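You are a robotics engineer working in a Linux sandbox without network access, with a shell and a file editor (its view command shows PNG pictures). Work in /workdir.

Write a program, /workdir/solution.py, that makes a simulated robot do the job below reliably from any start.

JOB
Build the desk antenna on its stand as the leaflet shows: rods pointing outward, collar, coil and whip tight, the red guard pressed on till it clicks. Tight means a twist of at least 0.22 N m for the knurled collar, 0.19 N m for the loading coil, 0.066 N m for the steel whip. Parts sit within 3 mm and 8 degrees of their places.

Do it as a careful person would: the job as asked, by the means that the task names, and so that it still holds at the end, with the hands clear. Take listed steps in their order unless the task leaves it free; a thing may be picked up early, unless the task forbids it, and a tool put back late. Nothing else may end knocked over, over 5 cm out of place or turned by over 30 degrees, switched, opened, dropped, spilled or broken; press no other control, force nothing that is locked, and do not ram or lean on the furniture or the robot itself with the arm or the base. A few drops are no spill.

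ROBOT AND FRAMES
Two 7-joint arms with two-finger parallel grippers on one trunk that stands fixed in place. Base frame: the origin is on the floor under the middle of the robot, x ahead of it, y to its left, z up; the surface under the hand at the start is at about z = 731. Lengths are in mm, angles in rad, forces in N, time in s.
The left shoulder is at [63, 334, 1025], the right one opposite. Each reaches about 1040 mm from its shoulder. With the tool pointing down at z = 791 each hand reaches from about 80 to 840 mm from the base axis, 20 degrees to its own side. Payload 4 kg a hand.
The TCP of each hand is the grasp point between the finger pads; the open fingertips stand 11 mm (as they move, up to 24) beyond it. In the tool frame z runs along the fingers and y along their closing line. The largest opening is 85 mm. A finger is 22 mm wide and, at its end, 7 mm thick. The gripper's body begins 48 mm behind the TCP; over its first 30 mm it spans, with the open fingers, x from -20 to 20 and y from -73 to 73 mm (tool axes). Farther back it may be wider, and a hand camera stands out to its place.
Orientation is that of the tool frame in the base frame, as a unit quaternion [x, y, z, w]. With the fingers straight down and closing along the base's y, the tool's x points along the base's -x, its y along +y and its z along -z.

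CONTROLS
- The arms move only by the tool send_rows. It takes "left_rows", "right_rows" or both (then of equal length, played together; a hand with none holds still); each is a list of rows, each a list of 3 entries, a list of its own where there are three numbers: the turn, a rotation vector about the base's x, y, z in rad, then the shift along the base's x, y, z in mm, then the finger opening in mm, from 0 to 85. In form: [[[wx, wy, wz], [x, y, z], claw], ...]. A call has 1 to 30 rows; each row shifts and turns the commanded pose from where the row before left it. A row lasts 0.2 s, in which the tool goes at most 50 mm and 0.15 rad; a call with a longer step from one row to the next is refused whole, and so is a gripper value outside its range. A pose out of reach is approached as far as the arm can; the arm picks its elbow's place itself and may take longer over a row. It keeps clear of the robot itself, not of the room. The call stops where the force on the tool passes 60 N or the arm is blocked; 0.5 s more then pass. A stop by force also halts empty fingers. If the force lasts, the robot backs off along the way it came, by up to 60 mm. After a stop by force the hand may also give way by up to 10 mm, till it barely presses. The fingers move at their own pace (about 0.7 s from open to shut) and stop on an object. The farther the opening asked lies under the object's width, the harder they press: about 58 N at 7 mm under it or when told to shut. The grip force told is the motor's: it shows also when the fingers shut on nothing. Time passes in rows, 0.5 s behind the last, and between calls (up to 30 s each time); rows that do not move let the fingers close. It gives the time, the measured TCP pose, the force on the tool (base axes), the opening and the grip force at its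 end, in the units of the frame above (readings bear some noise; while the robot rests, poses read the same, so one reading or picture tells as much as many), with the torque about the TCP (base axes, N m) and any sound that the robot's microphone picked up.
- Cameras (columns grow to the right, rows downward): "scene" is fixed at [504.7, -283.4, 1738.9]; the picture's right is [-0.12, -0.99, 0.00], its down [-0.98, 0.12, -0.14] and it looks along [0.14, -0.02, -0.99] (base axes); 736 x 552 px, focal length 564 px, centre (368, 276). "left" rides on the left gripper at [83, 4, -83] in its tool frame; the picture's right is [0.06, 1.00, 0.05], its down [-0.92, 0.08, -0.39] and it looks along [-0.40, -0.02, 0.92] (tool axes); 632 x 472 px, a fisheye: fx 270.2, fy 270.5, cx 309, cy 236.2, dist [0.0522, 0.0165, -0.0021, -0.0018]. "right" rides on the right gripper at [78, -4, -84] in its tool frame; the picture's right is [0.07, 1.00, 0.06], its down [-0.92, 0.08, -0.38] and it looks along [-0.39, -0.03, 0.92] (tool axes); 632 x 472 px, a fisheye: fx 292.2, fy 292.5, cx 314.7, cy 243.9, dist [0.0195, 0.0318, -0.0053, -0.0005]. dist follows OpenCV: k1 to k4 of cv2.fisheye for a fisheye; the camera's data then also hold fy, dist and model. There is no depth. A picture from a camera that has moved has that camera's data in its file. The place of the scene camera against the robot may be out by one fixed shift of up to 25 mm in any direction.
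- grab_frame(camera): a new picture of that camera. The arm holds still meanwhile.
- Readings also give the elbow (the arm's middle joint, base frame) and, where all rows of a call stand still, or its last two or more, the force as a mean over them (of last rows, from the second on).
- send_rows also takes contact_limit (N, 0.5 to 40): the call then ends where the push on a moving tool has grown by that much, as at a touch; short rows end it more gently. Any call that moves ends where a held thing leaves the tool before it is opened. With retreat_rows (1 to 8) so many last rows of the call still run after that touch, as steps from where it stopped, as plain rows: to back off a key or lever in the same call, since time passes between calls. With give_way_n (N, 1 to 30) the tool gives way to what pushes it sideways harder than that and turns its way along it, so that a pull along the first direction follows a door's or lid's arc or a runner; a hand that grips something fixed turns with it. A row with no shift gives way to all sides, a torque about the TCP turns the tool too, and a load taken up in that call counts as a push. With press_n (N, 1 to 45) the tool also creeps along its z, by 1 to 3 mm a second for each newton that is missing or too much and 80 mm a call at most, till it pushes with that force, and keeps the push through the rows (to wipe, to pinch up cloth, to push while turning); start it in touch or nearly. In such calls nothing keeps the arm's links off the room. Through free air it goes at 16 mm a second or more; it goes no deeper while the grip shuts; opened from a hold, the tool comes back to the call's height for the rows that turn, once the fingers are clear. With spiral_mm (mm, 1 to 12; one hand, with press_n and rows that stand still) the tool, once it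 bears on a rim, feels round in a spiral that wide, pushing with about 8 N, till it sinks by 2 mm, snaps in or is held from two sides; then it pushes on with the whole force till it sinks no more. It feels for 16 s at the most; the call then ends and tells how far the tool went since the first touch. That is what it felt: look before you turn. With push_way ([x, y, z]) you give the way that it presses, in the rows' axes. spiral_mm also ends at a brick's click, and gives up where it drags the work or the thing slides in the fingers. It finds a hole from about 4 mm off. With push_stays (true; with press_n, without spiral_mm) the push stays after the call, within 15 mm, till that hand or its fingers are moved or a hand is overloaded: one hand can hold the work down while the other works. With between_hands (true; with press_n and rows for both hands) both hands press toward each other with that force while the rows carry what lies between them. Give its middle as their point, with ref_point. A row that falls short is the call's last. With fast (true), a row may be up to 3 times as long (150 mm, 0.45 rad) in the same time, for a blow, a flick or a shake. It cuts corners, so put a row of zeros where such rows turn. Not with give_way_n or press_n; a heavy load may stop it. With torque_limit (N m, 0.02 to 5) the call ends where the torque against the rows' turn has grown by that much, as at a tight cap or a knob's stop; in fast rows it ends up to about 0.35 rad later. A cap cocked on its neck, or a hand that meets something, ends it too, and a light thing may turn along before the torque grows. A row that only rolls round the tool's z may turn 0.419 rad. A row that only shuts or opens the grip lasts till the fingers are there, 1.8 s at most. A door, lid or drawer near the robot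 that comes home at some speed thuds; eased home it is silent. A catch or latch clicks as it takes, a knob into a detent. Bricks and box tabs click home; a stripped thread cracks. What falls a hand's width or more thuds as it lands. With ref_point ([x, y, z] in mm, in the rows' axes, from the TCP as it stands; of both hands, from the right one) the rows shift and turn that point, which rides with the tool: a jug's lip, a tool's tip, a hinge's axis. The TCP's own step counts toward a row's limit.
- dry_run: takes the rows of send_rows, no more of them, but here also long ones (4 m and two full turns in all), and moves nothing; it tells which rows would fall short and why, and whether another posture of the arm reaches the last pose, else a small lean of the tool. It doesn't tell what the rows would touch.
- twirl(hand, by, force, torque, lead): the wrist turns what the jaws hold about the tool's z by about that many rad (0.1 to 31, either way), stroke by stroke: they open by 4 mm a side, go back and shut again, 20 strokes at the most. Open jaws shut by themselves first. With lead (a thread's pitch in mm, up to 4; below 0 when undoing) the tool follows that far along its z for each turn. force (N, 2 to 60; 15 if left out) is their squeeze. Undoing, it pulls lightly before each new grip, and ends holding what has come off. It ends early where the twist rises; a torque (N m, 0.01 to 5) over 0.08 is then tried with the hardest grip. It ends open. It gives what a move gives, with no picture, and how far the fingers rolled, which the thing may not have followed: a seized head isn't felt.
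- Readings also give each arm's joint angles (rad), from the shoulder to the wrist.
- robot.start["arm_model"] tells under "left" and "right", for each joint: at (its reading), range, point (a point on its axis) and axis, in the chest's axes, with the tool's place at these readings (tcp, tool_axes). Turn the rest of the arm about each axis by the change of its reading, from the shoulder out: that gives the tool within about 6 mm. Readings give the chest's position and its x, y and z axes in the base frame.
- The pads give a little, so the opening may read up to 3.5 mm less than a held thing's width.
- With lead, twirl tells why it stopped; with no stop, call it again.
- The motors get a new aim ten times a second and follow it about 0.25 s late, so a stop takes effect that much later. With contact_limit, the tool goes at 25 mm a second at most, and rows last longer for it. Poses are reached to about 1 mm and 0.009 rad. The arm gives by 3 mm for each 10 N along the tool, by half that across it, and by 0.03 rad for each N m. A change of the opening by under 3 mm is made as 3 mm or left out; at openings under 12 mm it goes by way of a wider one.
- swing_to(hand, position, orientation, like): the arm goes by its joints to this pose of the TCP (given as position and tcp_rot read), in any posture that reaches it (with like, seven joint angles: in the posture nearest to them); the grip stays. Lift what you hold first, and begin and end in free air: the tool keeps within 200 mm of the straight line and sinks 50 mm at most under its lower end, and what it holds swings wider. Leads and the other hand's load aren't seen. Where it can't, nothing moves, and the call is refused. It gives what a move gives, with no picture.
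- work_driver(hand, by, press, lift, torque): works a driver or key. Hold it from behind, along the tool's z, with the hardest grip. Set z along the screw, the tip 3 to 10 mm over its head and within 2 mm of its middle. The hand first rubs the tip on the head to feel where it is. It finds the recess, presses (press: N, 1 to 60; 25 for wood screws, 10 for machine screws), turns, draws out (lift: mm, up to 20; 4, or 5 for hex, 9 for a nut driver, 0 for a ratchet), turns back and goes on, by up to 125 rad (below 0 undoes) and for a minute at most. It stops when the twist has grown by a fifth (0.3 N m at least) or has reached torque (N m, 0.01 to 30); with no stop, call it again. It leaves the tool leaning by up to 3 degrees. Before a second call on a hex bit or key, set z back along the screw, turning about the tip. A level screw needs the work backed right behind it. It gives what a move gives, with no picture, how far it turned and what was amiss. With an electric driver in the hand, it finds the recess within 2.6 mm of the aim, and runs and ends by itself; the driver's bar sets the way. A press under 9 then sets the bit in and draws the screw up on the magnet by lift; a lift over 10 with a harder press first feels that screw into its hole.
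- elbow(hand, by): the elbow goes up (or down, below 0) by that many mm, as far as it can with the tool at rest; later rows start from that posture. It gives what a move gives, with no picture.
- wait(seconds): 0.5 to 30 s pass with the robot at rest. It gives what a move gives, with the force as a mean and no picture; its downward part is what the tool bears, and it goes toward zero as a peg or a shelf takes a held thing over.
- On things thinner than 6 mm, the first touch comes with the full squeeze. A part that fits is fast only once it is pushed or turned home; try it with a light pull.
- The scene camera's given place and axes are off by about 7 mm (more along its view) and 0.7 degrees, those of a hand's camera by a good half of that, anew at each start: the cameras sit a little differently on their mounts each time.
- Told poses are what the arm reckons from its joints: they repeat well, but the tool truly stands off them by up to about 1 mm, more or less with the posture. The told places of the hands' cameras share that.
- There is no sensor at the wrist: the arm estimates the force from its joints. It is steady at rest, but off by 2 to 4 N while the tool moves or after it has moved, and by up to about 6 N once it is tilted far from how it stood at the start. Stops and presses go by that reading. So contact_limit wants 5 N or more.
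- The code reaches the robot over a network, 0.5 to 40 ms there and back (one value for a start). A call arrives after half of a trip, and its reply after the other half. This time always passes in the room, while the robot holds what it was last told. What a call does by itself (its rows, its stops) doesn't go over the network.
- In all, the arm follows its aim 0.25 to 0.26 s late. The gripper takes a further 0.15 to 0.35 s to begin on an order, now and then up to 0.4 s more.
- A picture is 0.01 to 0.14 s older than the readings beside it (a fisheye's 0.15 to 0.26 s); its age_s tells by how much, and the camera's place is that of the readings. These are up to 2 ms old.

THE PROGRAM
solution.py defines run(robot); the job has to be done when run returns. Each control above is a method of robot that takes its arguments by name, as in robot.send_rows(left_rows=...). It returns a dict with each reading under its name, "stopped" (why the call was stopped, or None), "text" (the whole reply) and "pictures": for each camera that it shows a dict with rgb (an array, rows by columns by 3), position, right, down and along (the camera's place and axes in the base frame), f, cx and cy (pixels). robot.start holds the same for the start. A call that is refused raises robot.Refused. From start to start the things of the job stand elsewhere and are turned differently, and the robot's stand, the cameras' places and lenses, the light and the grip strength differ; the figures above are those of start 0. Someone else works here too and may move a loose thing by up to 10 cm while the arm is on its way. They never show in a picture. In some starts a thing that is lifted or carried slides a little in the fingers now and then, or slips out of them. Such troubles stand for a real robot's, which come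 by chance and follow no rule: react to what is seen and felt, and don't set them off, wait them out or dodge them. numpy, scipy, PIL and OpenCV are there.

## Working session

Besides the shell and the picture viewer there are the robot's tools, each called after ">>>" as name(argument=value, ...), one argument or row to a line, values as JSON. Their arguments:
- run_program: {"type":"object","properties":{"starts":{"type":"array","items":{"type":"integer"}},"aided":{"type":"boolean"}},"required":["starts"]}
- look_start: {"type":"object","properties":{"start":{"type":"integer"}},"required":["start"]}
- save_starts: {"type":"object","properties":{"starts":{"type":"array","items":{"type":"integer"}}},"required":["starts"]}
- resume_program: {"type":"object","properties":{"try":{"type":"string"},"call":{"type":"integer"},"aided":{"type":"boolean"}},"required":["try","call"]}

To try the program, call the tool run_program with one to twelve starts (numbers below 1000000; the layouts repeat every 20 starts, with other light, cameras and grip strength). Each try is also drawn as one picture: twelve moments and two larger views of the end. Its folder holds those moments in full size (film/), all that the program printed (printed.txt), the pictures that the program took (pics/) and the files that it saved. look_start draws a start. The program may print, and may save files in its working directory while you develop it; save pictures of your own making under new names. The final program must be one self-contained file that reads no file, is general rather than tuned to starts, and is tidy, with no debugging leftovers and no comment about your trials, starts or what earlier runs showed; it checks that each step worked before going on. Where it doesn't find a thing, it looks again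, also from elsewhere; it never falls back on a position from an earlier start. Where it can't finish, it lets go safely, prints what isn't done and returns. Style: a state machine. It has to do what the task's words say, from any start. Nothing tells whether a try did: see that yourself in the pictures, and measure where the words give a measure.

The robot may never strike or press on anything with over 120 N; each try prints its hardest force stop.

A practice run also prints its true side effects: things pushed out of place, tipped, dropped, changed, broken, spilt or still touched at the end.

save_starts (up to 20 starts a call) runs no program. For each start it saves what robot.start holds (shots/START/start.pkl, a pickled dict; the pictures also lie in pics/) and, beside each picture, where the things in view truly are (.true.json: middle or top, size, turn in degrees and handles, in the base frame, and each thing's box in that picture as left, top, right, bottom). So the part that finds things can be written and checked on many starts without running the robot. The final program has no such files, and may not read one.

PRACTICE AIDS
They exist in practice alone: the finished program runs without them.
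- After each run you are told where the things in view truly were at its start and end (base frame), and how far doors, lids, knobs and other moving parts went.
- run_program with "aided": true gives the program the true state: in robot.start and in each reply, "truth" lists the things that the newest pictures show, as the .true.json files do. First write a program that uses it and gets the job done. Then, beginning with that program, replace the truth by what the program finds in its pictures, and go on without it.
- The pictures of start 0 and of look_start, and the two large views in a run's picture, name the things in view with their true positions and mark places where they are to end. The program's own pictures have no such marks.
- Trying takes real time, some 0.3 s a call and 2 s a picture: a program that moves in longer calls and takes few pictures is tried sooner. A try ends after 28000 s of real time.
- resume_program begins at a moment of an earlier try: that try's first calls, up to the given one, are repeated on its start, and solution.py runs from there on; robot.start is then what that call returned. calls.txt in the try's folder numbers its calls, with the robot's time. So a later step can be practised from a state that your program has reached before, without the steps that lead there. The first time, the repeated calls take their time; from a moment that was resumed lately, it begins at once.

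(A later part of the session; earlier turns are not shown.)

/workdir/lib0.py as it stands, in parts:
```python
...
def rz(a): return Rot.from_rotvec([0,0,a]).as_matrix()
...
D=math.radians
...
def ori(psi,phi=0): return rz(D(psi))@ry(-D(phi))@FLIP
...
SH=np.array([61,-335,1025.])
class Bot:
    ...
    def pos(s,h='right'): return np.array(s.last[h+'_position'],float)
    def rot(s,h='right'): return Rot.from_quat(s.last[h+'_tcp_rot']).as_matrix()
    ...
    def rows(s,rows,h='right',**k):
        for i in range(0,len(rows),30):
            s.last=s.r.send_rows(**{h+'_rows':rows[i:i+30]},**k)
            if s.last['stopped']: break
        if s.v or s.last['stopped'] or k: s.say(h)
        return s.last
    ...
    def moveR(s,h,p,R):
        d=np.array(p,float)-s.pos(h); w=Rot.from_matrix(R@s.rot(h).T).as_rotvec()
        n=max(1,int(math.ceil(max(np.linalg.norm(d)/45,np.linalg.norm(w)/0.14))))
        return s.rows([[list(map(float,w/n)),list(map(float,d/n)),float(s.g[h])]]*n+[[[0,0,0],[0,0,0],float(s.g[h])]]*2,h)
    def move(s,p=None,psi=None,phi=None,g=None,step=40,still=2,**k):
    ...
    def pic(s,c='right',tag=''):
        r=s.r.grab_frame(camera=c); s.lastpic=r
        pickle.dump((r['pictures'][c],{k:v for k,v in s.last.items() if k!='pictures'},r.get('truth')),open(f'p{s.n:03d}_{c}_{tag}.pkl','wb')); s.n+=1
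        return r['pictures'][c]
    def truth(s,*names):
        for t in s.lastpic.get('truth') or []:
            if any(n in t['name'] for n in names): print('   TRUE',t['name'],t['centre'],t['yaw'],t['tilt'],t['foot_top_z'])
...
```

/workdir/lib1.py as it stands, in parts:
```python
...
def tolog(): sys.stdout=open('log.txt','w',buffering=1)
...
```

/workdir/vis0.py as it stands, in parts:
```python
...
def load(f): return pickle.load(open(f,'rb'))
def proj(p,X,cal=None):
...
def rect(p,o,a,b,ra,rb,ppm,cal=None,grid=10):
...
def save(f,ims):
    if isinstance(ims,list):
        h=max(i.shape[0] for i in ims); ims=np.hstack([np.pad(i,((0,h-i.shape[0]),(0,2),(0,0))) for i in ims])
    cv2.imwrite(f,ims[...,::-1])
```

```bash
cd /workdir
mkdir -p src; cat > src/a_head.py <<'E'
"""Builds the desk antenna on its stand with the right arm.

Lengths are in mm, angles in rad unless a name says otherwise. The parts are found by fitting
solid models to pictures of the hand camera, whose mounting is first calibrated on the stand.
"""
import math
from dataclasses import dataclass, field, replace

import cv2
import numpy as np
from scipy import ndimage
from scipy.spatial import cKDTree
from scipy.spatial.transform import Rotation

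DEG = math.pi / 180
EX, EY, EZ = np.eye(3)


# ---------------------------------------------------------------- geometry

def turn(vector):
    """Rotation matrix of a rotation vector."""
    return cv2.Rodrigues(np.asarray(vector, float))[0]


def turn_vector(matrix):
    return Rotation.from_matrix(matrix).as_rotvec()


def unit(v):
    return v / (np.linalg.norm(v, axis=-1, keepdims=True) + 1e-12)


def length(v):
    return float(np.linalg.norm(v))


def wrap(angle, period=2 * math.pi):
    return (angle + period / 2) % period - period / 2


def level(angle):
    """Horizontal unit vector."""
    return np.array([math.cos(angle), math.sin(angle), 0.0])


def bearing(v):
    return math.atan2(v[1], v[0])


def angle_between(a, b):
    return math.atan2(length(np.cross(a, b)), float(a @ b))


def turn_onto(a, b):
    """The smallest rotation that takes direction a to direction b."""
    return turn(unit(np.cross(a, b)) * angle_between(a, b))


@dataclass(frozen=True, eq=False)
class Pose:
    p: np.ndarray
    R: np.ndarray = field(default_factory=lambda: np.eye(3))

    def __call__(self, points):
        return np.asarray(points) @ self.R.T + self.p

    def __mul__(self, other):
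        return Pose(self(other.p), self.R @ other.R)

    def inverse(self):
        return Pose(-self.p @ self.R, self.R.T)

    def shifted(self, by):
        return Pose(self.p + by, self.R)

    def turned(self, matrix, about):
        return Pose(about + matrix @ (self.p - about), matrix @ self.R)


E
cat > src/b_shapes.py <<'E'
# ---------------------------------------------------------------- solid models

class Cone:
    """A cylinder or frustum along the z axis of its frame."""

    def __init__(self, z0, z1, r0, r1=None, colour=None, rims=(0, 1), frame=Pose(np.zeros(3))):
        self.z = np.array([z0, z1], float)
        self.r = np.array([r0, r0 if r1 is None else r1], float)
        self.colour, self.rims, self.frame = colour, rims, frame
        self.slope = (self.r[1] - self.r[0]) / (z1 - z0)

    def holds(self, points, margin):
        x, y, z = np.moveaxis((points - self.frame.p) @ self.frame.R, -1, 0)
        radius = self.r[0] + self.slope * (z - self.z[0]) + margin
        return (z > self.z[0] - margin) & (z < self.z[1] + margin) & (x * x + y * y < radius ** 2)

    @staticmethod
    def ring(radius, step):
        a = np.linspace(0, 2 * math.pi, max(8, 4 * round(math.pi * radius / step / 2)), endpoint=False)
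        return np.stack([np.cos(a), np.sin(a), 0 * a], 1)

    def creases(self, step):
        for end in self.rims:
            out = self.ring(self.r[end], step)
            yield self.frame(out * self.r[end] + EZ * self.z[end]), np.cross(EZ, out) @ self.frame.R.T

    def outlines(self, eye, step):
        eye = (eye - self.frame.p) @ self.frame.R
        cosine = (self.r[0] + self.slope * (eye[2] - self.z[0])) / (math.hypot(*eye[:2]) + 1e-9)
        count = int((self.z[1] - self.z[0]) / step)
        if abs(cosine) < 0.98 and count:
            for side in (-1, 1):
                out = level(bearing(eye) + side * math.acos(cosine))
                a, b = self.frame(np.outer(self.r, out) + np.outer(self.z, EZ))
                yield a + np.outer((np.arange(count) + 0.5) / count, b - a), np.tile(unit(b - a), (count, 1))

    def skin(self, step):
        for t in np.linspace(0.05, 0.95, int((self.z[1] - self.z[0]) / step) + 2):
            z, r = self.z @ [1 - t, t], self.r @ [1 - t, t]
            out = self.ring(r, step)
            yield self.frame(out * r + EZ * z), unit(out - EZ * self.slope) @ self.frame.R.T
        for end, sign in ((0, -1), (1, 1)):
            for r in np.arange(self.r[end] - 1.2, 0, -step):
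                out = self.ring(r, step)
                yield self.frame(out * r + EZ * self.z[end]), np.tile(sign * self.frame.R[:, 2], (len(out), 1))


class Box:
    def __init__(self, low, high, colour=None, sharp=True):
        self.low, self.high = np.minimum(low, high).astype(float), np.maximum(low, high).astype(float)
        self.colour, self.sharp = colour, sharp

    def holds(self, points, margin):
        return ((points > self.low - margin) & (points < self.high + margin)).all(-1)

    def ticks(self, axis, step):
        count = max(2, int((self.high[axis] - self.low[axis]) / step))
        return np.linspace(self.low[axis] + 1.5, self.high[axis] - 1.5, count)

    def lattice(self, free, step):
        ticks = [self.ticks(i, step) if i in free else [self.low[i], self.high[i]] for i in range(3)]
        return np.stack(np.meshgrid(*ticks), -1).reshape(-1, 3)

    def creases(self, step):
        for axis in range(3 * self.sharp):
            points = self.lattice([axis], step)
            yield points, np.tile(np.eye(3)[axis], (len(points), 1))

    def outlines(self, eye, step):
        return ()

    def skin(self, step):
        for axis in range(3):
            points = self.lattice({0, 1, 2} - {axis}, step)
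            yield points, np.outer(np.where(points[:, axis] > self.low[axis], 1.0, -1.0), np.eye(3)[axis])


def joined(pairs):
    pairs = list(pairs)
    return tuple(np.concatenate(column) for column in zip(*pairs))


class Shape:
    """Solids less cavities, at the nominal size."""

    def __init__(self, solids, cavities=(), step=2.0):
        self.solids, self.cavities, self.step = solids, cavities, step
        points, along = joined(pair for s in (*solids, *cavities) for pair in s.creases(step))
        real = ~self.hollow(points, -0.3)
        self.creases = points[real], along[real]
        points, normals, colours = joined((p, n, np.full(len(p), s.colour or '', 'U8'))
                                          for s in solids for p, n in s.skin(1.5 * step))
        real = ~self.hollow(points, 0.3) & ~self.holds(points + 0.3 * normals, 0)
        self.skin, self.normals, self.colours = points[real], normals[real], colours[real]
        corners = np.vstack([self.skin, self.creases[0]])
        self.low, self.high = corners.min(0), corners.max(0)
        self.middle = (self.low + self.high) / 2
        self.radius = float(np.linalg.norm(corners - self.middle, axis=1).max())
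        self.marks = np.cumsum(0.7 * 1.1 ** np.arange(40))
        self.marks = self.marks[self.marks < 2 * self.radius]

    def hollow(self, points, margin):
        inside = np.zeros(points.shape[:-1], bool)
        for cavity in self.cavities:
            inside |= cavity.holds(points, margin)
        return inside

    def holds(self, points, margin):
        return np.any([s.holds(points, margin) for s in self.solids], 0) & ~self.hollow(points, 0.01 - margin)

    def in_sight(self, points, eye):
        rays = points[:, None] + unit(eye - points)[:, None] * self.marks[:, None]
        return ~self.holds(rays, -0.08).any(1)

    def edges(self, eye):
        """Points and directions of the edges that show from the eye."""
        points, along = joined([self.creases, *(pair for s in self.solids for pair in s.outlines(eye, self.step))])
        seen = self.in_sight(points, eye)
        return points[seen], along[seen]

    def faces(self, eye, count=80):
        """Some coloured surface points that show from the eye, with their colours."""
        chosen = np.flatnonzero(((unit(eye - self.skin) * self.normals).sum(1) > 0.45) & (self.colours != ''))
        chosen = chosen[::len(chosen) // count + 1]
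        chosen = chosen[self.in_sight(self.skin[chosen], eye)]
        return self.skin[chosen], self.colours[chosen]


E
cat > m1.py <<'E'
exec(open('src/a_head.py').read()); exec(open('src/b_shapes.py').read())
from vis0 import *
np.set_printoptions(suppress=True,precision=2)
def measure(p,X,T,cal,L):
    im=p.setdefault('sm',cv2.GaussianBlur(p['rgb'].astype(np.float32),(0,0),0.6))
    uv=proj(p,X,cal); t=unit(proj(p,X+0.3*T,cal)-uv); n=np.stack([-t[:,1],t[:,0]],1)
    s=np.arange(-L-1,L+1.01,0.5); pr=0
    for k in(-1,0,1):
        m=(uv[:,None]+n[:,None]*s[:,None]+k*t[:,None]).astype(np.float32); pr=pr+cv2.remap(im,m[...,0],m[...,1],cv2.INTER_CUBIC)/3
    g=np.linalg.norm(pr[:,2:]-pr[:,:-2],axis=2); s=s[1:-1]
    pk=(g[:,1:-1]>=g[:,2:])&(g[:,1:-1]>g[:,:-2])
    sc=np.where(pk,g[:,1:-1]*np.exp(-0.5*(s[1:-1]/L)**2),0); i=sc.argmax(1)+1; r=np.arange(len(i))
    a,b,c=g[r,i-1],g[r,i],g[r,i+1]; off=s[i]+0.25*(a-c)/np.minimum(a-2*b+c,-1e-6)
    w=np.clip(sc.max(1)/25,0,1)*((uv>3)&(uv<[628,468])).all(1)
    return uv+n*np.clip(off,-L,L)[:,None],n,w
from scipy.optimize import least_squares
def circ(r,n=90):
    a=np.linspace(0,2*np.pi,n,endpoint=False); o=np.stack([np.cos(a),np.sin(a),0*a],1); return o*r,np.cross(EZ,o)
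def calib(P,S,r0=60):
    base=Shape([Cone(-20,0,60,rims=(1,))],step=4)
    x=np.array([0,0,0,0,0,0,*S,r0/60])
    for L in(14,8,4,2,2):
        obs=[]
        for p in P:
            X,T=circ(60); eye=p['position']-x[6:9]
            far=((eye[:2]-X[:,:2])*X[:,:2]).sum(1)<0
            X=X+np.where(far,0,-20)[:,None]*EZ
            obs.append((p,X,*measure(p,X*x[9]+x[6:9],T,x[:6],L)))
        f=lambda x:np.concatenate([((proj(p,X*x[9]+x[6:9],x[:6])-m)*n).sum(1)*w for p,X,m,n,w in obs])
        r=least_squares(f,x,loss='cauchy',f_scale=max(0.3,L/8),x_scale=[1,1,1,.005,.005,.005,1,1,1,.01]); x=r.x
    print(x[:3],x[3:6]/DEG,x[6:9],x[9]*60,np.median(abs(r.fun)),np.median(abs(r.fun).reshape(len(P),-1),1))
    return x
if __name__=='__main__':
    P=[load(f)[0] for f in sorted(glob.glob('runs/004_start10/p*cal.pkl'))]
    x=calib(P,[464,-380,757]); np.save('cal10.npy',x)
    calib(P[:8],[464,-380,757]); calib(P[4:],[464,-380,757]); calib(P[::2],[464,-380,757])
    import json
    from PIL import Image
    def ld(n):
        p=json.load(open(f'runs/003_start0/pics/{n}_right.json')); p['rgb']=np.array(Image.open(f'runs/003_start0/pics/{n}_right.png').convert('RGB')); p['position']=np.array(p['position']); return p
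    P=[ld(n) for n in('050','054','058','060','062','065')]
    x=calib(P,[607,-20,752],63.5); np.save('cal0.npy',x)
    ims=[]
    for p in P[3:5]:
        d=unit((p['position']-x[6:9])*[1,1,0]); ims.append(rect(p,[x[6],x[7],731.3],np.cross(EZ,d)*1.06,EZ*1.06,(-30,65) if len(ims) else (-20,20),(-5,170),6,x))
    p=ld('071'); d=unit((p['position']-[850,-550,0])*[1,1,0]); ims.append(rect(p,[850,-550,731.3],np.cross(EZ,d)*1.06,EZ*1.06,(-30,30),(-15,105),8.5,x))
    save('v/a.png',ims)
E
python3 m1.py
```

```text
[0.27 1.76 0.61] [ 0.02  0.2  -0.19] [ 463.58 -379.63  756.85] 59.10497511827796 0.20108022034967907 [0.18 0.26 0.33 0.22 0.12 0.19 0.71 0.1  0.22 0.13 0.19 0.17 0.58]
[0.94 2.8  0.57] [ 0.23  0.08 -0.23] [ 463.64 -379.53  756.31] 59.273145455686894 0.18066078563806548 [0.13 0.18 0.25 0.25 0.09 0.19 0.83 0.12]
[-0.06  1.09 -2.91] [-0.17  0.28 -0.12] [ 463.45 -379.96  756.2 ] 59.905750652535744 0.22330753248853202 [0.13 0.11 0.55 0.12 0.33 0.14 0.37 0.27 0.31]
[ 1.33  1.99 -2.29] [-0.08 -0.16  0.61] [ 463.51 -379.59  757.59] 59.54811684684658 0.23713902967850098 [0.12 0.23 0.67 0.11 0.24 0.4  0.28]
[-8.38  1.06 -3.29] [ 0.05  0.72 -0.14] [607.8  -22.09 753.69] 62.23919856076091 0.20780956803695472 [0.13 0.15 0.54 0.28 0.23 0.21]
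```

View /workdir/v/a.png

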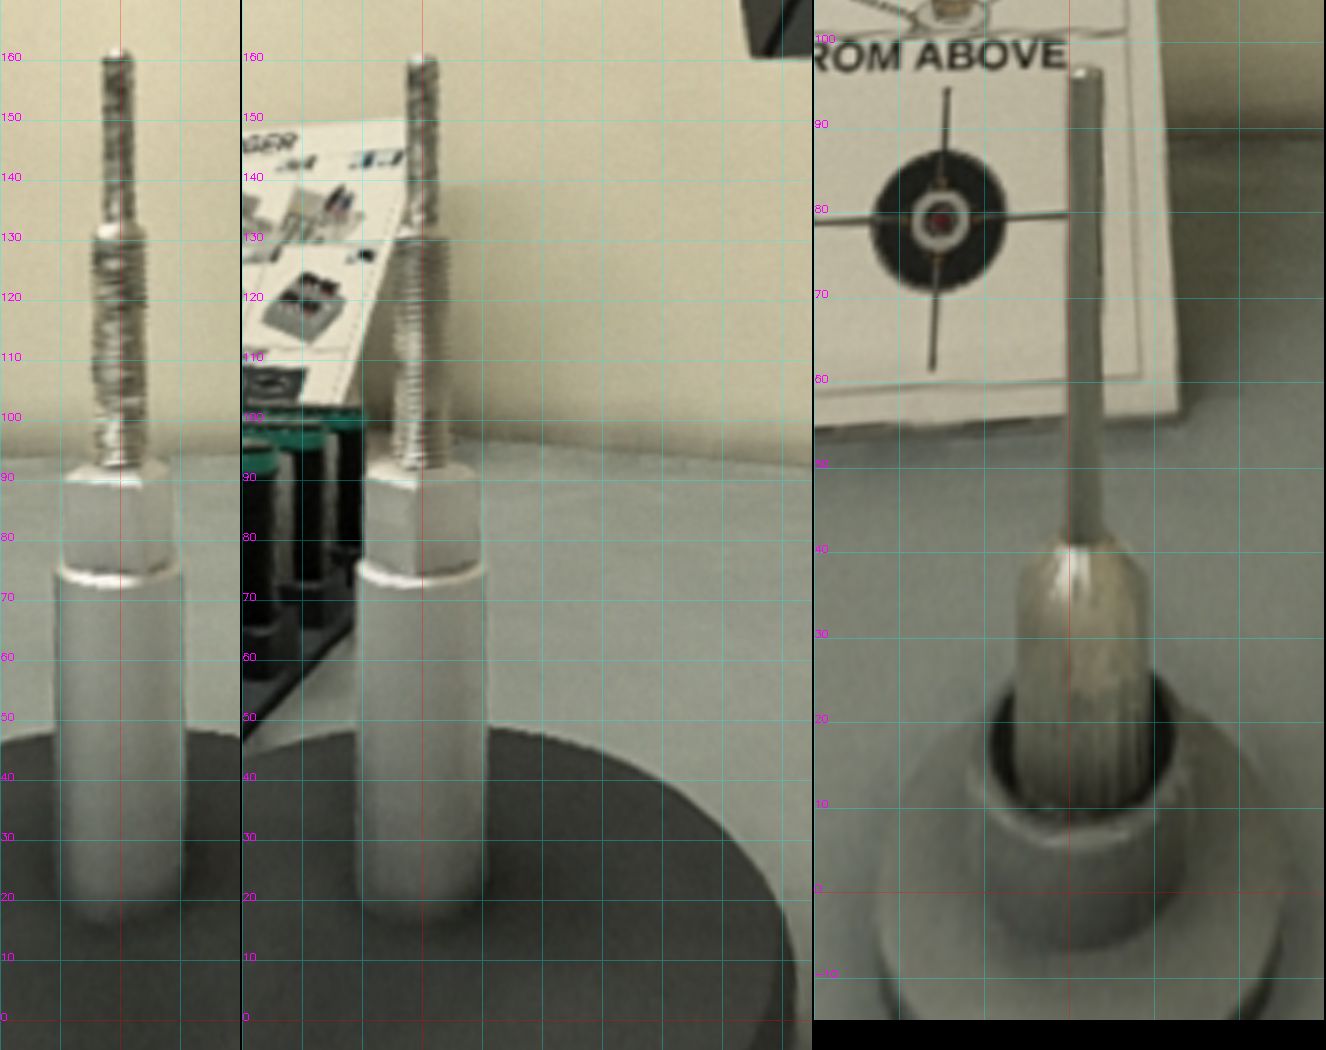

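```bash
cd /workdir
cat lib0.py lib1.py > solution.py; cat >> solution.py <<'E'
def reach(p,R):
    w=p-309.5*R[:,2]-SH; return np.linalg.norm(w)
def run(robot):
    tolog(); b=Bot(robot); b.v=False; t0=time.time()
    T=robot.start['truth']; pickle.dump(T,open('truth.pkl','wb'))
    b.moveR('left',[380,420,1100],rz(D(-60))@b.rot('left'))
    p=b.pos(); b.move([p[0],p[1],1020],still=0)
    n=8; b.rows([[[0,0,math.pi/n],[0,0,0],85]]*n)
    for x,y,phi in((430,-720,0),(450,-400,0),(450,-90,0),(640,-20,23),(640,-280,23),(640,-530,23),(620,-780,23)):
        b.move([x,y,1000],0,phi,step=49,still=1); b.pic(tag='survey')
    st=[t for t in T if 'stand' in t['name']][0]; Z=st['foot_top_z'][0]; S=np.array([*st['centre'][:2],Z])
    az=math.degrees(math.atan2(S[1]-SH[1],S[0]-SH[0])); u=np.array([math.cos(D(az)),math.sin(D(az)),0]); v=np.cross([0,0,1],u)
    C=S-u*15+[0,0,205]
    b.move(C+[0,0,30],az,0,still=0)
    for d,psi,phi in((-u*50+v*70+[0,0,20],0,0),(-u*50-v*70+[0,0,20],0,0),(0,0,0)):
        b.move(C+d,az+psi,phi); b.pic(tag='cal')
    for a in(-2.4,1.2,2.4,1.2):
        n=int(math.ceil(abs(a)/0.41)); b.rows([[list(map(float,-b.rot()[:,2]*a/n)),[0,0,0],85]]*n+[[[0,0,0],[0,0,0],85]]*2); b.pic(tag='cal')
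    for psi,phi in((90,-25),(0,30),(-90,-25)):
        b.move(C-u*20,az+psi,phi); b.pic(tag='tilt')
    P=[t for t in T if t['name'] in('copper sleeve','cross hub','radial rod','clamp disc','insulator','knurled collar','loading coil','steel whip','tip guard')]
    while P:
        t=min(P,key=lambda t:np.linalg.norm(np.array(t['centre'])-b.pos())); P.remove(t)
        c=np.array(t['centre']); az=math.degrees(math.atan2(c[1]-SH[1],c[0]-SH[0]))
        if 'rod' in t['name']: c=c-30*np.array([math.cos(D(t['yaw'])),math.sin(D(t['yaw'])),0])
        W=np.array([x['centre'] for x in T if 'whip' in x['name']][0])
        best=None
        for phi in(0,15,30,40):
            for dpsi in(0,45,-45,90,-90,135,-135):
                for hh in (160,200,260,320):
                    R=ori(az+dpsi,phi); p=c+[0,0,hh]-R@[80,0,-84]
                    if reach(p,R)>715 or reach(np.array([p[0],p[1],Z+205]),R)>725: continue
                    ok=True
                    for O,top in((S,175),(W,108)):
                        for q,r in((p,60),(p-R[:,2]*70,85),(p+R@[80,0,-95],40),(p-R[:,2]*160,85)):
                            if np.hypot(*(q-O)[:2])<r+10 and q[2]-Z-35<top: ok=False
                    cost=phi+abs(abs(dpsi)-(90 if c[0]>700 else 0))/10+hh/2
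                    if ok and (best is None or cost<best[0]): best=(cost,p,az+dpsi,phi)
        if best is None: continue
        _,p,psi,phi=best
        q=b.pos(); b.move([q[0],q[1],max(q[2],Z+205)],step=49,still=0); b.move([p[0],p[1],max(p[2],Z+205)],psi,phi,step=49,still=0); b.move(p,psi,phi,step=49); b.pic(tag='close_'+t['name'].split()[-1])
    print(time.time()-t0)
E
```

```text
(no output)
```

>>> run_program(
  starts=[1,2,3,4,9,15],
  aided=true,
)

```text
start 1: the program ran to its end; ended at 108 s after 86 calls; force stops 0; side effects: none; picture: runs/011_start1/film.png
truly, at the start (base frame, mm): antenna stand middle [686.0, -423.0, 828.0], turned 10.0 degrees; copper sleeve middle [545.0, -357.0, 769.0], turned -114.0 degrees; cross hub middle [454.0, -204.0, 751.0], turned 26.0 degrees; radial rod middle [577.0, -766.0, 755.0], turned -81.0 degrees; radial rod middle [411.0, -672.0, 755.0], turned 24.0 degrees; radial rod middle [474.0, -885.0, 755.0], turned -117.0 degrees; radial rod middle [597.0, -560.0, 755.0], turned 115.0 degrees; clamp disc middle [690.0, -851.0, 749.0], turned -104.0 degrees; insulator middle [808.0, -226.0, 751.0], turned -4.0 degrees; knurled collar middle [640.0, -236.0, 749.0], turned 142.0 degrees; loading coil middle [557.0, -189.0, 755.0], turned 160.0 degrees; steel whip middle [678.0, -731.0, 797.0], turned -169.0 degrees; tip guard middle [447.0, -395.0, 749.0], turned -149.0 degrees; training pack middle [590.0, -13.0, 781.0], turned -119.0 degrees; training pack middle [628.0, -34.0, 781.0], turned -119.0 degrees; training pack middle [665.0, -54.0, 781.0], turned -119.0 degrees
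truly, at the end (base frame, mm): antenna stand middle [686.0, -423.0, 828.0], turned 10.0 degrees; copper sleeve middle [545.0, -357.0, 769.0], turned -114.0 degrees; cross hub middle [454.0, -204.0, 751.0], turned 26.0 degrees; radial rod middle [577.0, -766.0, 755.0], turned -81.0 degrees; radial rod middle [411.0, -672.0, 755.0], turned 24.0 degrees; radial rod middle [474.0, -885.0, 755.0], turned -117.0 degrees; radial rod middle [597.0, -560.0, 755.0], turned 115.0 degrees; clamp disc middle [690.0, -851.0, 749.0], turned -104.0 degrees; insulator middle [808.0, -226.0, 751.0], turned -4.0 degrees; knurled collar middle [640.0, -236.0, 749.0], turned 142.0 degrees; loading coil middle [557.0, -189.0, 755.0], turned 160.0 degrees; steel whip middle [678.0, -731.0, 797.0], turned -169.0 degrees; tip guard middle [447.0, -395.0, 749.0], turned -149.0 degrees; radial holder middle [489.0, -652.0, 751.0], turned -146.0 degrees; whip holder middle [678.0, -731.0, 751.0], turned -101.0 degrees

start 2: the program ran to its end; ended at 107 s after 86 calls; force stops 0; side effects: none; picture: runs/011_start2/film.png
truly, at the start (base frame, mm): antenna stand middle [497.0, -319.0, 806.0], turned 178.0 degrees; copper sleeve middle [466.0, -523.0, 755.0], turned 121.0 degrees; cross hub middle [782.0, -212.0, 739.0], turned -100.0 degrees; radial rod middle [603.0, -500.0, 742.0], turned -171.0 degrees; radial rod middle [743.0, -574.0, 742.0], turned -87.0 degrees; radial rod middle [650.0, -596.0, 742.0], turned 46.0 degrees; radial rod middle [744.0, -337.0, 742.0], turned -139.0 degrees; clamp disc middle [449.0, -93.0, 737.0], turned -161.0 degrees; insulator middle [777.0, -31.0, 739.0], turned -16.0 degrees; knurled collar middle [554.0, -122.0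, 737.0], turned -38.0 degrees; loading coil middle [483.0, -189.0, 742.0], turned 50.0 degrees; steel whip middle [812.0, -543.0, 779.0], turned 62.0 degrees; tip guard middle [698.0, -533.0, 737.0], turned 86.0 degrees; radial holder middle [524.0, -556.0, 739.0], turned -93.0 degrees; training pack middle [597.0, 91.0, 773.0], turned -112.0 degrees; training pack middle [640.0, 74.0, 773.0], turned -112.0 degrees
truly, at the end (base frame, mm): antenna stand middle [497.0, -319.0, 806.0], turned 178.0 degrees; copper sleeve middle [466.0, -523.0, 755.0], turned 121.0 degrees; cross hub middle [782.0, -212.0, 739.0], turned -100.0 degrees; radial rod middle [603.0, -500.0, 742.0], turned -171.0 degrees; radial rod middle [743.0, -574.0, 742.0], turned -87.0 degrees; radial rod middle [650.0, -596.0, 742.0], turned 46.0 degrees; radial rod middle [744.0, -337.0, 742.0], turned -139.0 degrees; clamp disc middle [449.0, -93.0, 737.0], turned -161.0 degrees; insulator middle [777.0, -31.0, 739.0], turned -16.0 degrees; knurled collar middle [554.0, -122.0, 737.0], turned -38.0 degrees; loading coil middle [483.0, -189.0, 742.0], turned 50.0 degrees; steel whip middle [812.0, -543.0, 779.0], turned 62.0 degrees; tip guard middle [698.0, -533.0, 737.0], turned 86.0 degrees; training pack middle [726.0, 40.0, 773.0], turned -112.0 degrees; training pack middle [683.0, 57.0, 773.0], turned -112.0 degrees; battery holder middle [662.0, 65.0, 741.0], turned -22.0 degrees

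start 3: the program ran to its end; ended at 107 s after 86 calls; force stops 0; side effects: none; picture: runs/011_start3/film.png
truly, at the start (base frame, mm): antenna stand middle [658.0, -255.0, 820.0], turned -179.0 degrees; copper sleeve middle [690.0, -416.0, 768.0], turned -163.0 degrees; cross hub middle [446.0, -309.0, 752.0], turned 127.0 degrees; radial rod middle [510.0, -131.0, 756.0], turned -176.0 degrees; radial rod middle [747.0, -631.0, 756.0], turned 160.0 degrees; radial rod middle [591.0, -644.0, 756.0], turned -73.0 degrees; radial rod middle [799.0, -368.0, 756.0], turned 8.0 degrees; clamp disc middle [368.0, -67.0, 750.0], turned 147.0 degrees; insulator middle [737.0, 71.0, 752.0], turned 84.0 degrees; knurled collar middle [685.0, -2.0, 750.0], turned 169.0 degrees; loading coil middle [777.0, -152.0, 756.0], turned -171.0 degrees; steel whip middle [768.0, -568.0, 793.0], turned -152.0 degrees; tip guard middle [506.0, -244.0, 750.0], turned 168.0 degrees; radial holder middle [595.0, -478.0, 752.0], turned 85.0 degrees; training pack middle [556.0, 120.0, 786.0], turned -72.0 degrees; training pack middle [600.0, 134.0, 786.0], turned -72.0 degrees
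truly, at the end (base frame, mm): antenna stand middle [658.0, -255.0, 820.0], turned -179.0 degrees; copper sleeve middle [690.0, -416.0, 768.0], turned -163.0 degrees; cross hub middle [446.0, -309.0, 752.0], turned 127.0 degrees; radial rod middle [510.0, -131.0, 756.0], turned -176.0 degrees; radial rod middle [747.0, -631.0, 756.0], turned 160.0 degrees; radial rod middle [591.0, -644.0, 756.0], turned -73.0 degrees; radial rod middle [799.0, -368.0, 756.0], turned 8.0 degrees; clamp disc middle [368.0, -67.0, 750.0], turned 147.0 degrees; insulator middle [737.0, 71.0, 752.0], turned 84.0 degrees; knurled collar middle [685.0, -2.0, 750.0], turned 169.0 degrees; loading coil middle [777.0, -152.0, 756.0], turned -171.0 degrees; steel whip middle [768.0, -568.0, 793.0], turned -152.0 degrees; tip guard middle [506.0, -244.0, 750.0], turned 168.0 degrees; radial holder middle [595.0, -478.0, 752.0], turned 85.0 degrees; whip holder middle [768.0, -568.0, 752.0], turned -92.0 degrees; power supply middle [461.0, 247.0, 760.0], turned -89.0 degrees

start 4: the program ran to its end; ended at 106 s after 86 calls; force stops 0; side effects: none; picture: runs/011_start4/film.png
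truly, at the start (base frame, mm): antenna stand middle [740.0, -297.0, 811.0], turned 104.0 degrees; copper sleeve middle [641.0, -141.0, 756.0], turned 176.0 degrees; cross hub middle [485.0, -155.0, 738.0], turned -79.0 degrees; radial rod middle [589.0, -301.0, 742.0], turned 107.0 degrees; radial rod middle [702.0, -219.0, 742.0], turned -168.0 degrees; radial rod middle [399.0, -432.0, 742.0], turned -154.0 degrees; radial rod middle [467.0, -331.0, 742.0], turned 106.0 degrees; clamp disc middle [759.0, -83.0, 736.0], turned -117.0 degrees; insulator middle [852.0, -408.0, 738.0], turned -72.0 degrees; knurled collar middle [550.0, -182.0, 736.0], turned -36.0 degrees; loading coil middle [645.0, 36.0, 742.0], turned 161.0 degrees; steel whip middle [707.0, -605.0, 782.0], turned -87.0 degrees; tip guard middle [762.0, -443.0, 736.0], turned 123.0 degrees; training pack middle [560.0, 118.0, 774.0], turned -73.0 degrees; radial holder middle [659.0, -491.0, 739.0], turned -123.0 degrees; training pack middle [607.0, 131.0, 774.0], turned -73.0 degrees
truly, at the end (base frame, mm): antenna stand middle [740.0, -297.0, 811.0], turned 104.0 degrees; copper sleeve middle [641.0, -141.0, 756.0], turned 176.0 degrees; cross hub middle [485.0, -155.0, 738.0], turned -79.0 degrees; radial rod middle [589.0, -301.0, 742.0], turned 107.0 degrees; radial rod middle [702.0, -219.0, 742.0], turned -168.0 degrees; radial rod middle [399.0, -432.0, 742.0], turned -154.0 degrees; radial rod middle [467.0, -331.0, 742.0], turned 106.0 degrees; clamp disc middle [759.0, -83.0, 736.0], turned -117.0 degrees; insulator middle [852.0, -408.0, 738.0], turned -72.0 degrees; knurled collar middle [550.0, -182.0, 736.0], turned -36.0 degrees; loading coil middle [645.0, 36.0, 742.0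], turned 161.0 degrees; steel whip middle [707.0, -605.0, 782.0], turned -87.0 degrees; tip guard middle [762.0, -443.0, 736.0], turned 123.0 degrees; training pack middle [560.0, 118.0, 774.0], turned -73.0 degrees; training pack middle [607.0, 131.0, 774.0], turned -73.0 degrees; battery holder middle [630.0, 138.0, 741.0], turned 17.0 degrees

start 9: the program ran to its end; ended at 107 s after 86 calls; force stops 0; side effects: none; picture: runs/011_start9/film.png
truly, at the start (base frame, mm): antenna stand middle [463.0, -427.0, 814.0], turned -161.0 degrees; copper sleeve middle [629.0, -102.0, 762.0], turned -27.0 degrees; cross hub middle [479.0, -183.0, 746.0], turned 53.0 degrees; radial rod middle [335.0, -585.0, 749.0], turned -146.0 degrees; radial rod middle [673.0, -303.0, 749.0], turned 5.0 degrees; radial rod middle [696.0, -709.0, 749.0], turned -63.0 degrees; radial rod middle [452.0, -582.0, 749.0], turned -84.0 degrees; clamp disc middle [601.0, -544.0, 744.0], turned -56.0 degrees; insulator middle [631.0, -373.0, 746.0], turned 112.0 degrees; knurled collar middle [674.0, -172.0, 744.0], turned -179.0 degrees; loading coil middle [701.0, -522.0, 749.0], turned 93.0 degrees; steel whip middle [596.0, -677.0, 787.0], turned 74.0 degrees; tip guard middle [597.0, -243.0, 744.0], turned -90.0 degrees; power supply middle [596.0, 102.0, 753.0], turned -124.0 degrees; radial holder middle [524.0, -653.0, 746.0], turned -107.0 degrees; training pack middle [706.0, -39.0, 777.0], turned -92.0 degrees
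truly, at the end (base frame, mm): antenna stand middle [463.0, -427.0, 814.0], turned -161.0 degrees; copper sleeve middle [629.0, -102.0, 762.0], turned -27.0 degrees; cross hub middle [479.0, -183.0, 746.0], turned 53.0 degrees; radial rod middle [335.0, -585.0, 749.0], turned -146.0 degrees; radial rod middle [673.0, -303.0, 749.0], turned 5.0 degrees; radial rod middle [696.0, -709.0, 749.0], turned -63.0 degrees; radial rod middle [452.0, -582.0, 749.0], turned -84.0 degrees; clamp disc middle [601.0, -544.0, 744.0], turned -56.0 degrees; insulator middle [631.0, -373.0, 746.0], turned 112.0 degrees; knurled collar middle [674.0, -172.0, 744.0], turned -179.0 degrees; loading coil middle [701.0, -522.0, 749.0], turned 93.0 degrees; steel whip middle [596.0, -677.0, 787.0], turned 74.0 degrees; tip guard middle [597.0, -243.0, 744.0], turned -90.0 degrees; training pack middle [706.0, -39.0, 777.0], turned -92.0 degrees; training pack middle [749.0, -41.0, 777.0], turned -92.0 degrees; battery holder middle [771.0, -41.0, 747.0], turned -2.0 degrees

start 15: the program ran to its end; ended at 109 s after 86 calls; force stops 0; side effects: none; picture: runs/011_start15/film.png
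truly, at the start (base frame, mm): antenna stand middle [676.0, -398.0, 823.0], turned -87.0 degrees; copper sleeve middle [695.0, -274.0, 767.0], turned 162.0 degrees; cross hub middle [606.0, -185.0, 749.0], turned 121.0 degrees; radial rod middle [373.0, -367.0, 754.0], turned 156.0 degrees; radial rod middle [570.0, -421.0, 754.0], turned -96.0 degrees; radial rod middle [765.0, -553.0, 754.0], turned 22.0 degrees; radial rod middle [575.0, -506.0, 754.0], turned -172.0 degrees; clamp disc middle [837.0, -408.0, 747.0], turned -91.0 degrees; insulator middle [707.0, -125.0, 749.0], turned 3.0 degrees; knurled collar middle [781.0, -336.0, 747.0], turned -2.0 degrees; loading coil middle [708.0, -222.0, 754.0], turned -143.0 degrees; steel whip middle [783.0, -723.0, 794.0], turned 99.0 degrees; tip guard middle [493.0, -533.0, 747.0], turned -53.0 degrees; power supply middle [533.0, 159.0, 757.0], turned -118.0 degrees; capacitor middle [637.0, 80.0, 757.0], turned -46.0 degrees; radial holder middle [582.0, -652.0, 750.0], turned -67.0 degrees
truly, at the end (base frame, mm): antenna stand middle [676.0, -398.0, 823.0], turned -87.0 degrees; copper sleeve middle [695.0, -274.0, 767.0], turned 162.0 degrees; cross hub middle [606.0, -185.0, 749.0], turned 121.0 degrees; radial rod middle [373.0, -367.0, 754.0], turned 156.0 degrees; radial rod middle [570.0, -421.0, 754.0], turned -96.0 degrees; radial rod middle [765.0, -553.0, 754.0], turned 22.0 degrees; radial rod middle [575.0, -506.0, 754.0], turned -172.0 degrees; clamp disc middle [837.0, -408.0, 747.0], turned -91.0 degrees; insulator middle [707.0, -125.0, 749.0], turned 3.0 degrees; knurled collar middle [781.0, -336.0, 747.0], turned -2.0 degrees; loading coil middle [708.0, -222.0, 754.0], turned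 -143.0 degrees; steel whip middle [783.0, -723.0, 794.0], turned 99.0 degrees; tip guard middle [493.0, -533.0, 747.0], turned -53.0 degrees; training pack middle [692.0, 16.0, 785.0], turned -79.0 degrees; training pack middle [739.0, 25.0, 785.0], turned -79.0 degrees; training pack middle [786.0, 34.0, 785.0], turned -79.0 degrees
```

```bash
cd /workdir; for R in $(ls -d runs/* | tail -6); do echo $R; cut -c1-250 $R/log.txt; ls -l --time-style=full-iso $R/truth.pkl $R/log.txt | cut -c40-70; done
```

```text
runs/011_start1
95.92013454437256
4 22:06:13.507068746 +0000 runs
4 22:04:37.587653800 +0000 runs
runs/011_start15
93.13328909873962
4 22:06:14.259127594 +0000 runs
4 22:04:41.126591151 +0000 runs
runs/011_start2
91.47340798377991
4 22:06:38.452636029 +0000 runs
4 22:05:06.979778722 +0000 runs
runs/011_start3
90.01357984542847
4 22:06:35.808372598 +0000 runs
4 22:05:05.795272715 +0000 runs
runs/011_start4
91.92807722091675
4 22:06:12.360514206 +0000 runs
4 22:04:40.433589025 +0000 runs
runs/011_start9
94.66327023506165
4 22:06:16.511775336 +0000 runs
4 22:04:41.849052068 +0000 runs
```

```bash
cd /workdir
cat > m2.py <<'E'
from vis0 import *
import math
d='runs/011_start1'; T=pickle.load(open(d+'/truth.pkl','rb')); s=1.075
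def one(name,zz,ra,rb,ppm):
    best=None
    for f in glob.glob(d+f'/p*close_{name}.pkl'):
        p,l,_=load(f)
        for t in T:
            if t['name'].endswith(name):
                e=np.linalg.norm(p['position']-t['centre'])
                if best is None or e<best[0]: best=(e,p,t)
    e,p,t=best; y=math.radians(t['yaw']); a=np.array([math.cos(y),math.sin(y),0])
    o=np.array(t['centre']); o[2]=741+zz*s
    return rect(p,o,a*s,np.cross([0,0,1],a)*s,ra,rb,ppm,grid=5)
r1=[one('hub',18,(-38,38),(-38,38),7),one('disc',14,(-38,38),(-38,38),7),one('coil',13,(-33,33),(-24,24),11)]
r2=[one(n,z,(-19,19),(-19,19),11.5) for n,z in(('sleeve',52),('collar',14),('insulator',18),('guard',7))]
r3=[one('rod',23,(-60,60),(-13,13),13)]
rows=[]
for r in(r1,r2,r3):
    h=max(i.shape[0] for i in r); im=np.hstack([np.pad(i,((0,h-i.shape[0]),(0,2),(0,0))) for i in r]); rows.append(np.pad(im,((0,2),(0,1800-im.shape[1]),(0,0))))
save('v/a.png',np.vstack(rows))
E
python3 m2.py
```

```text
(no output)
```

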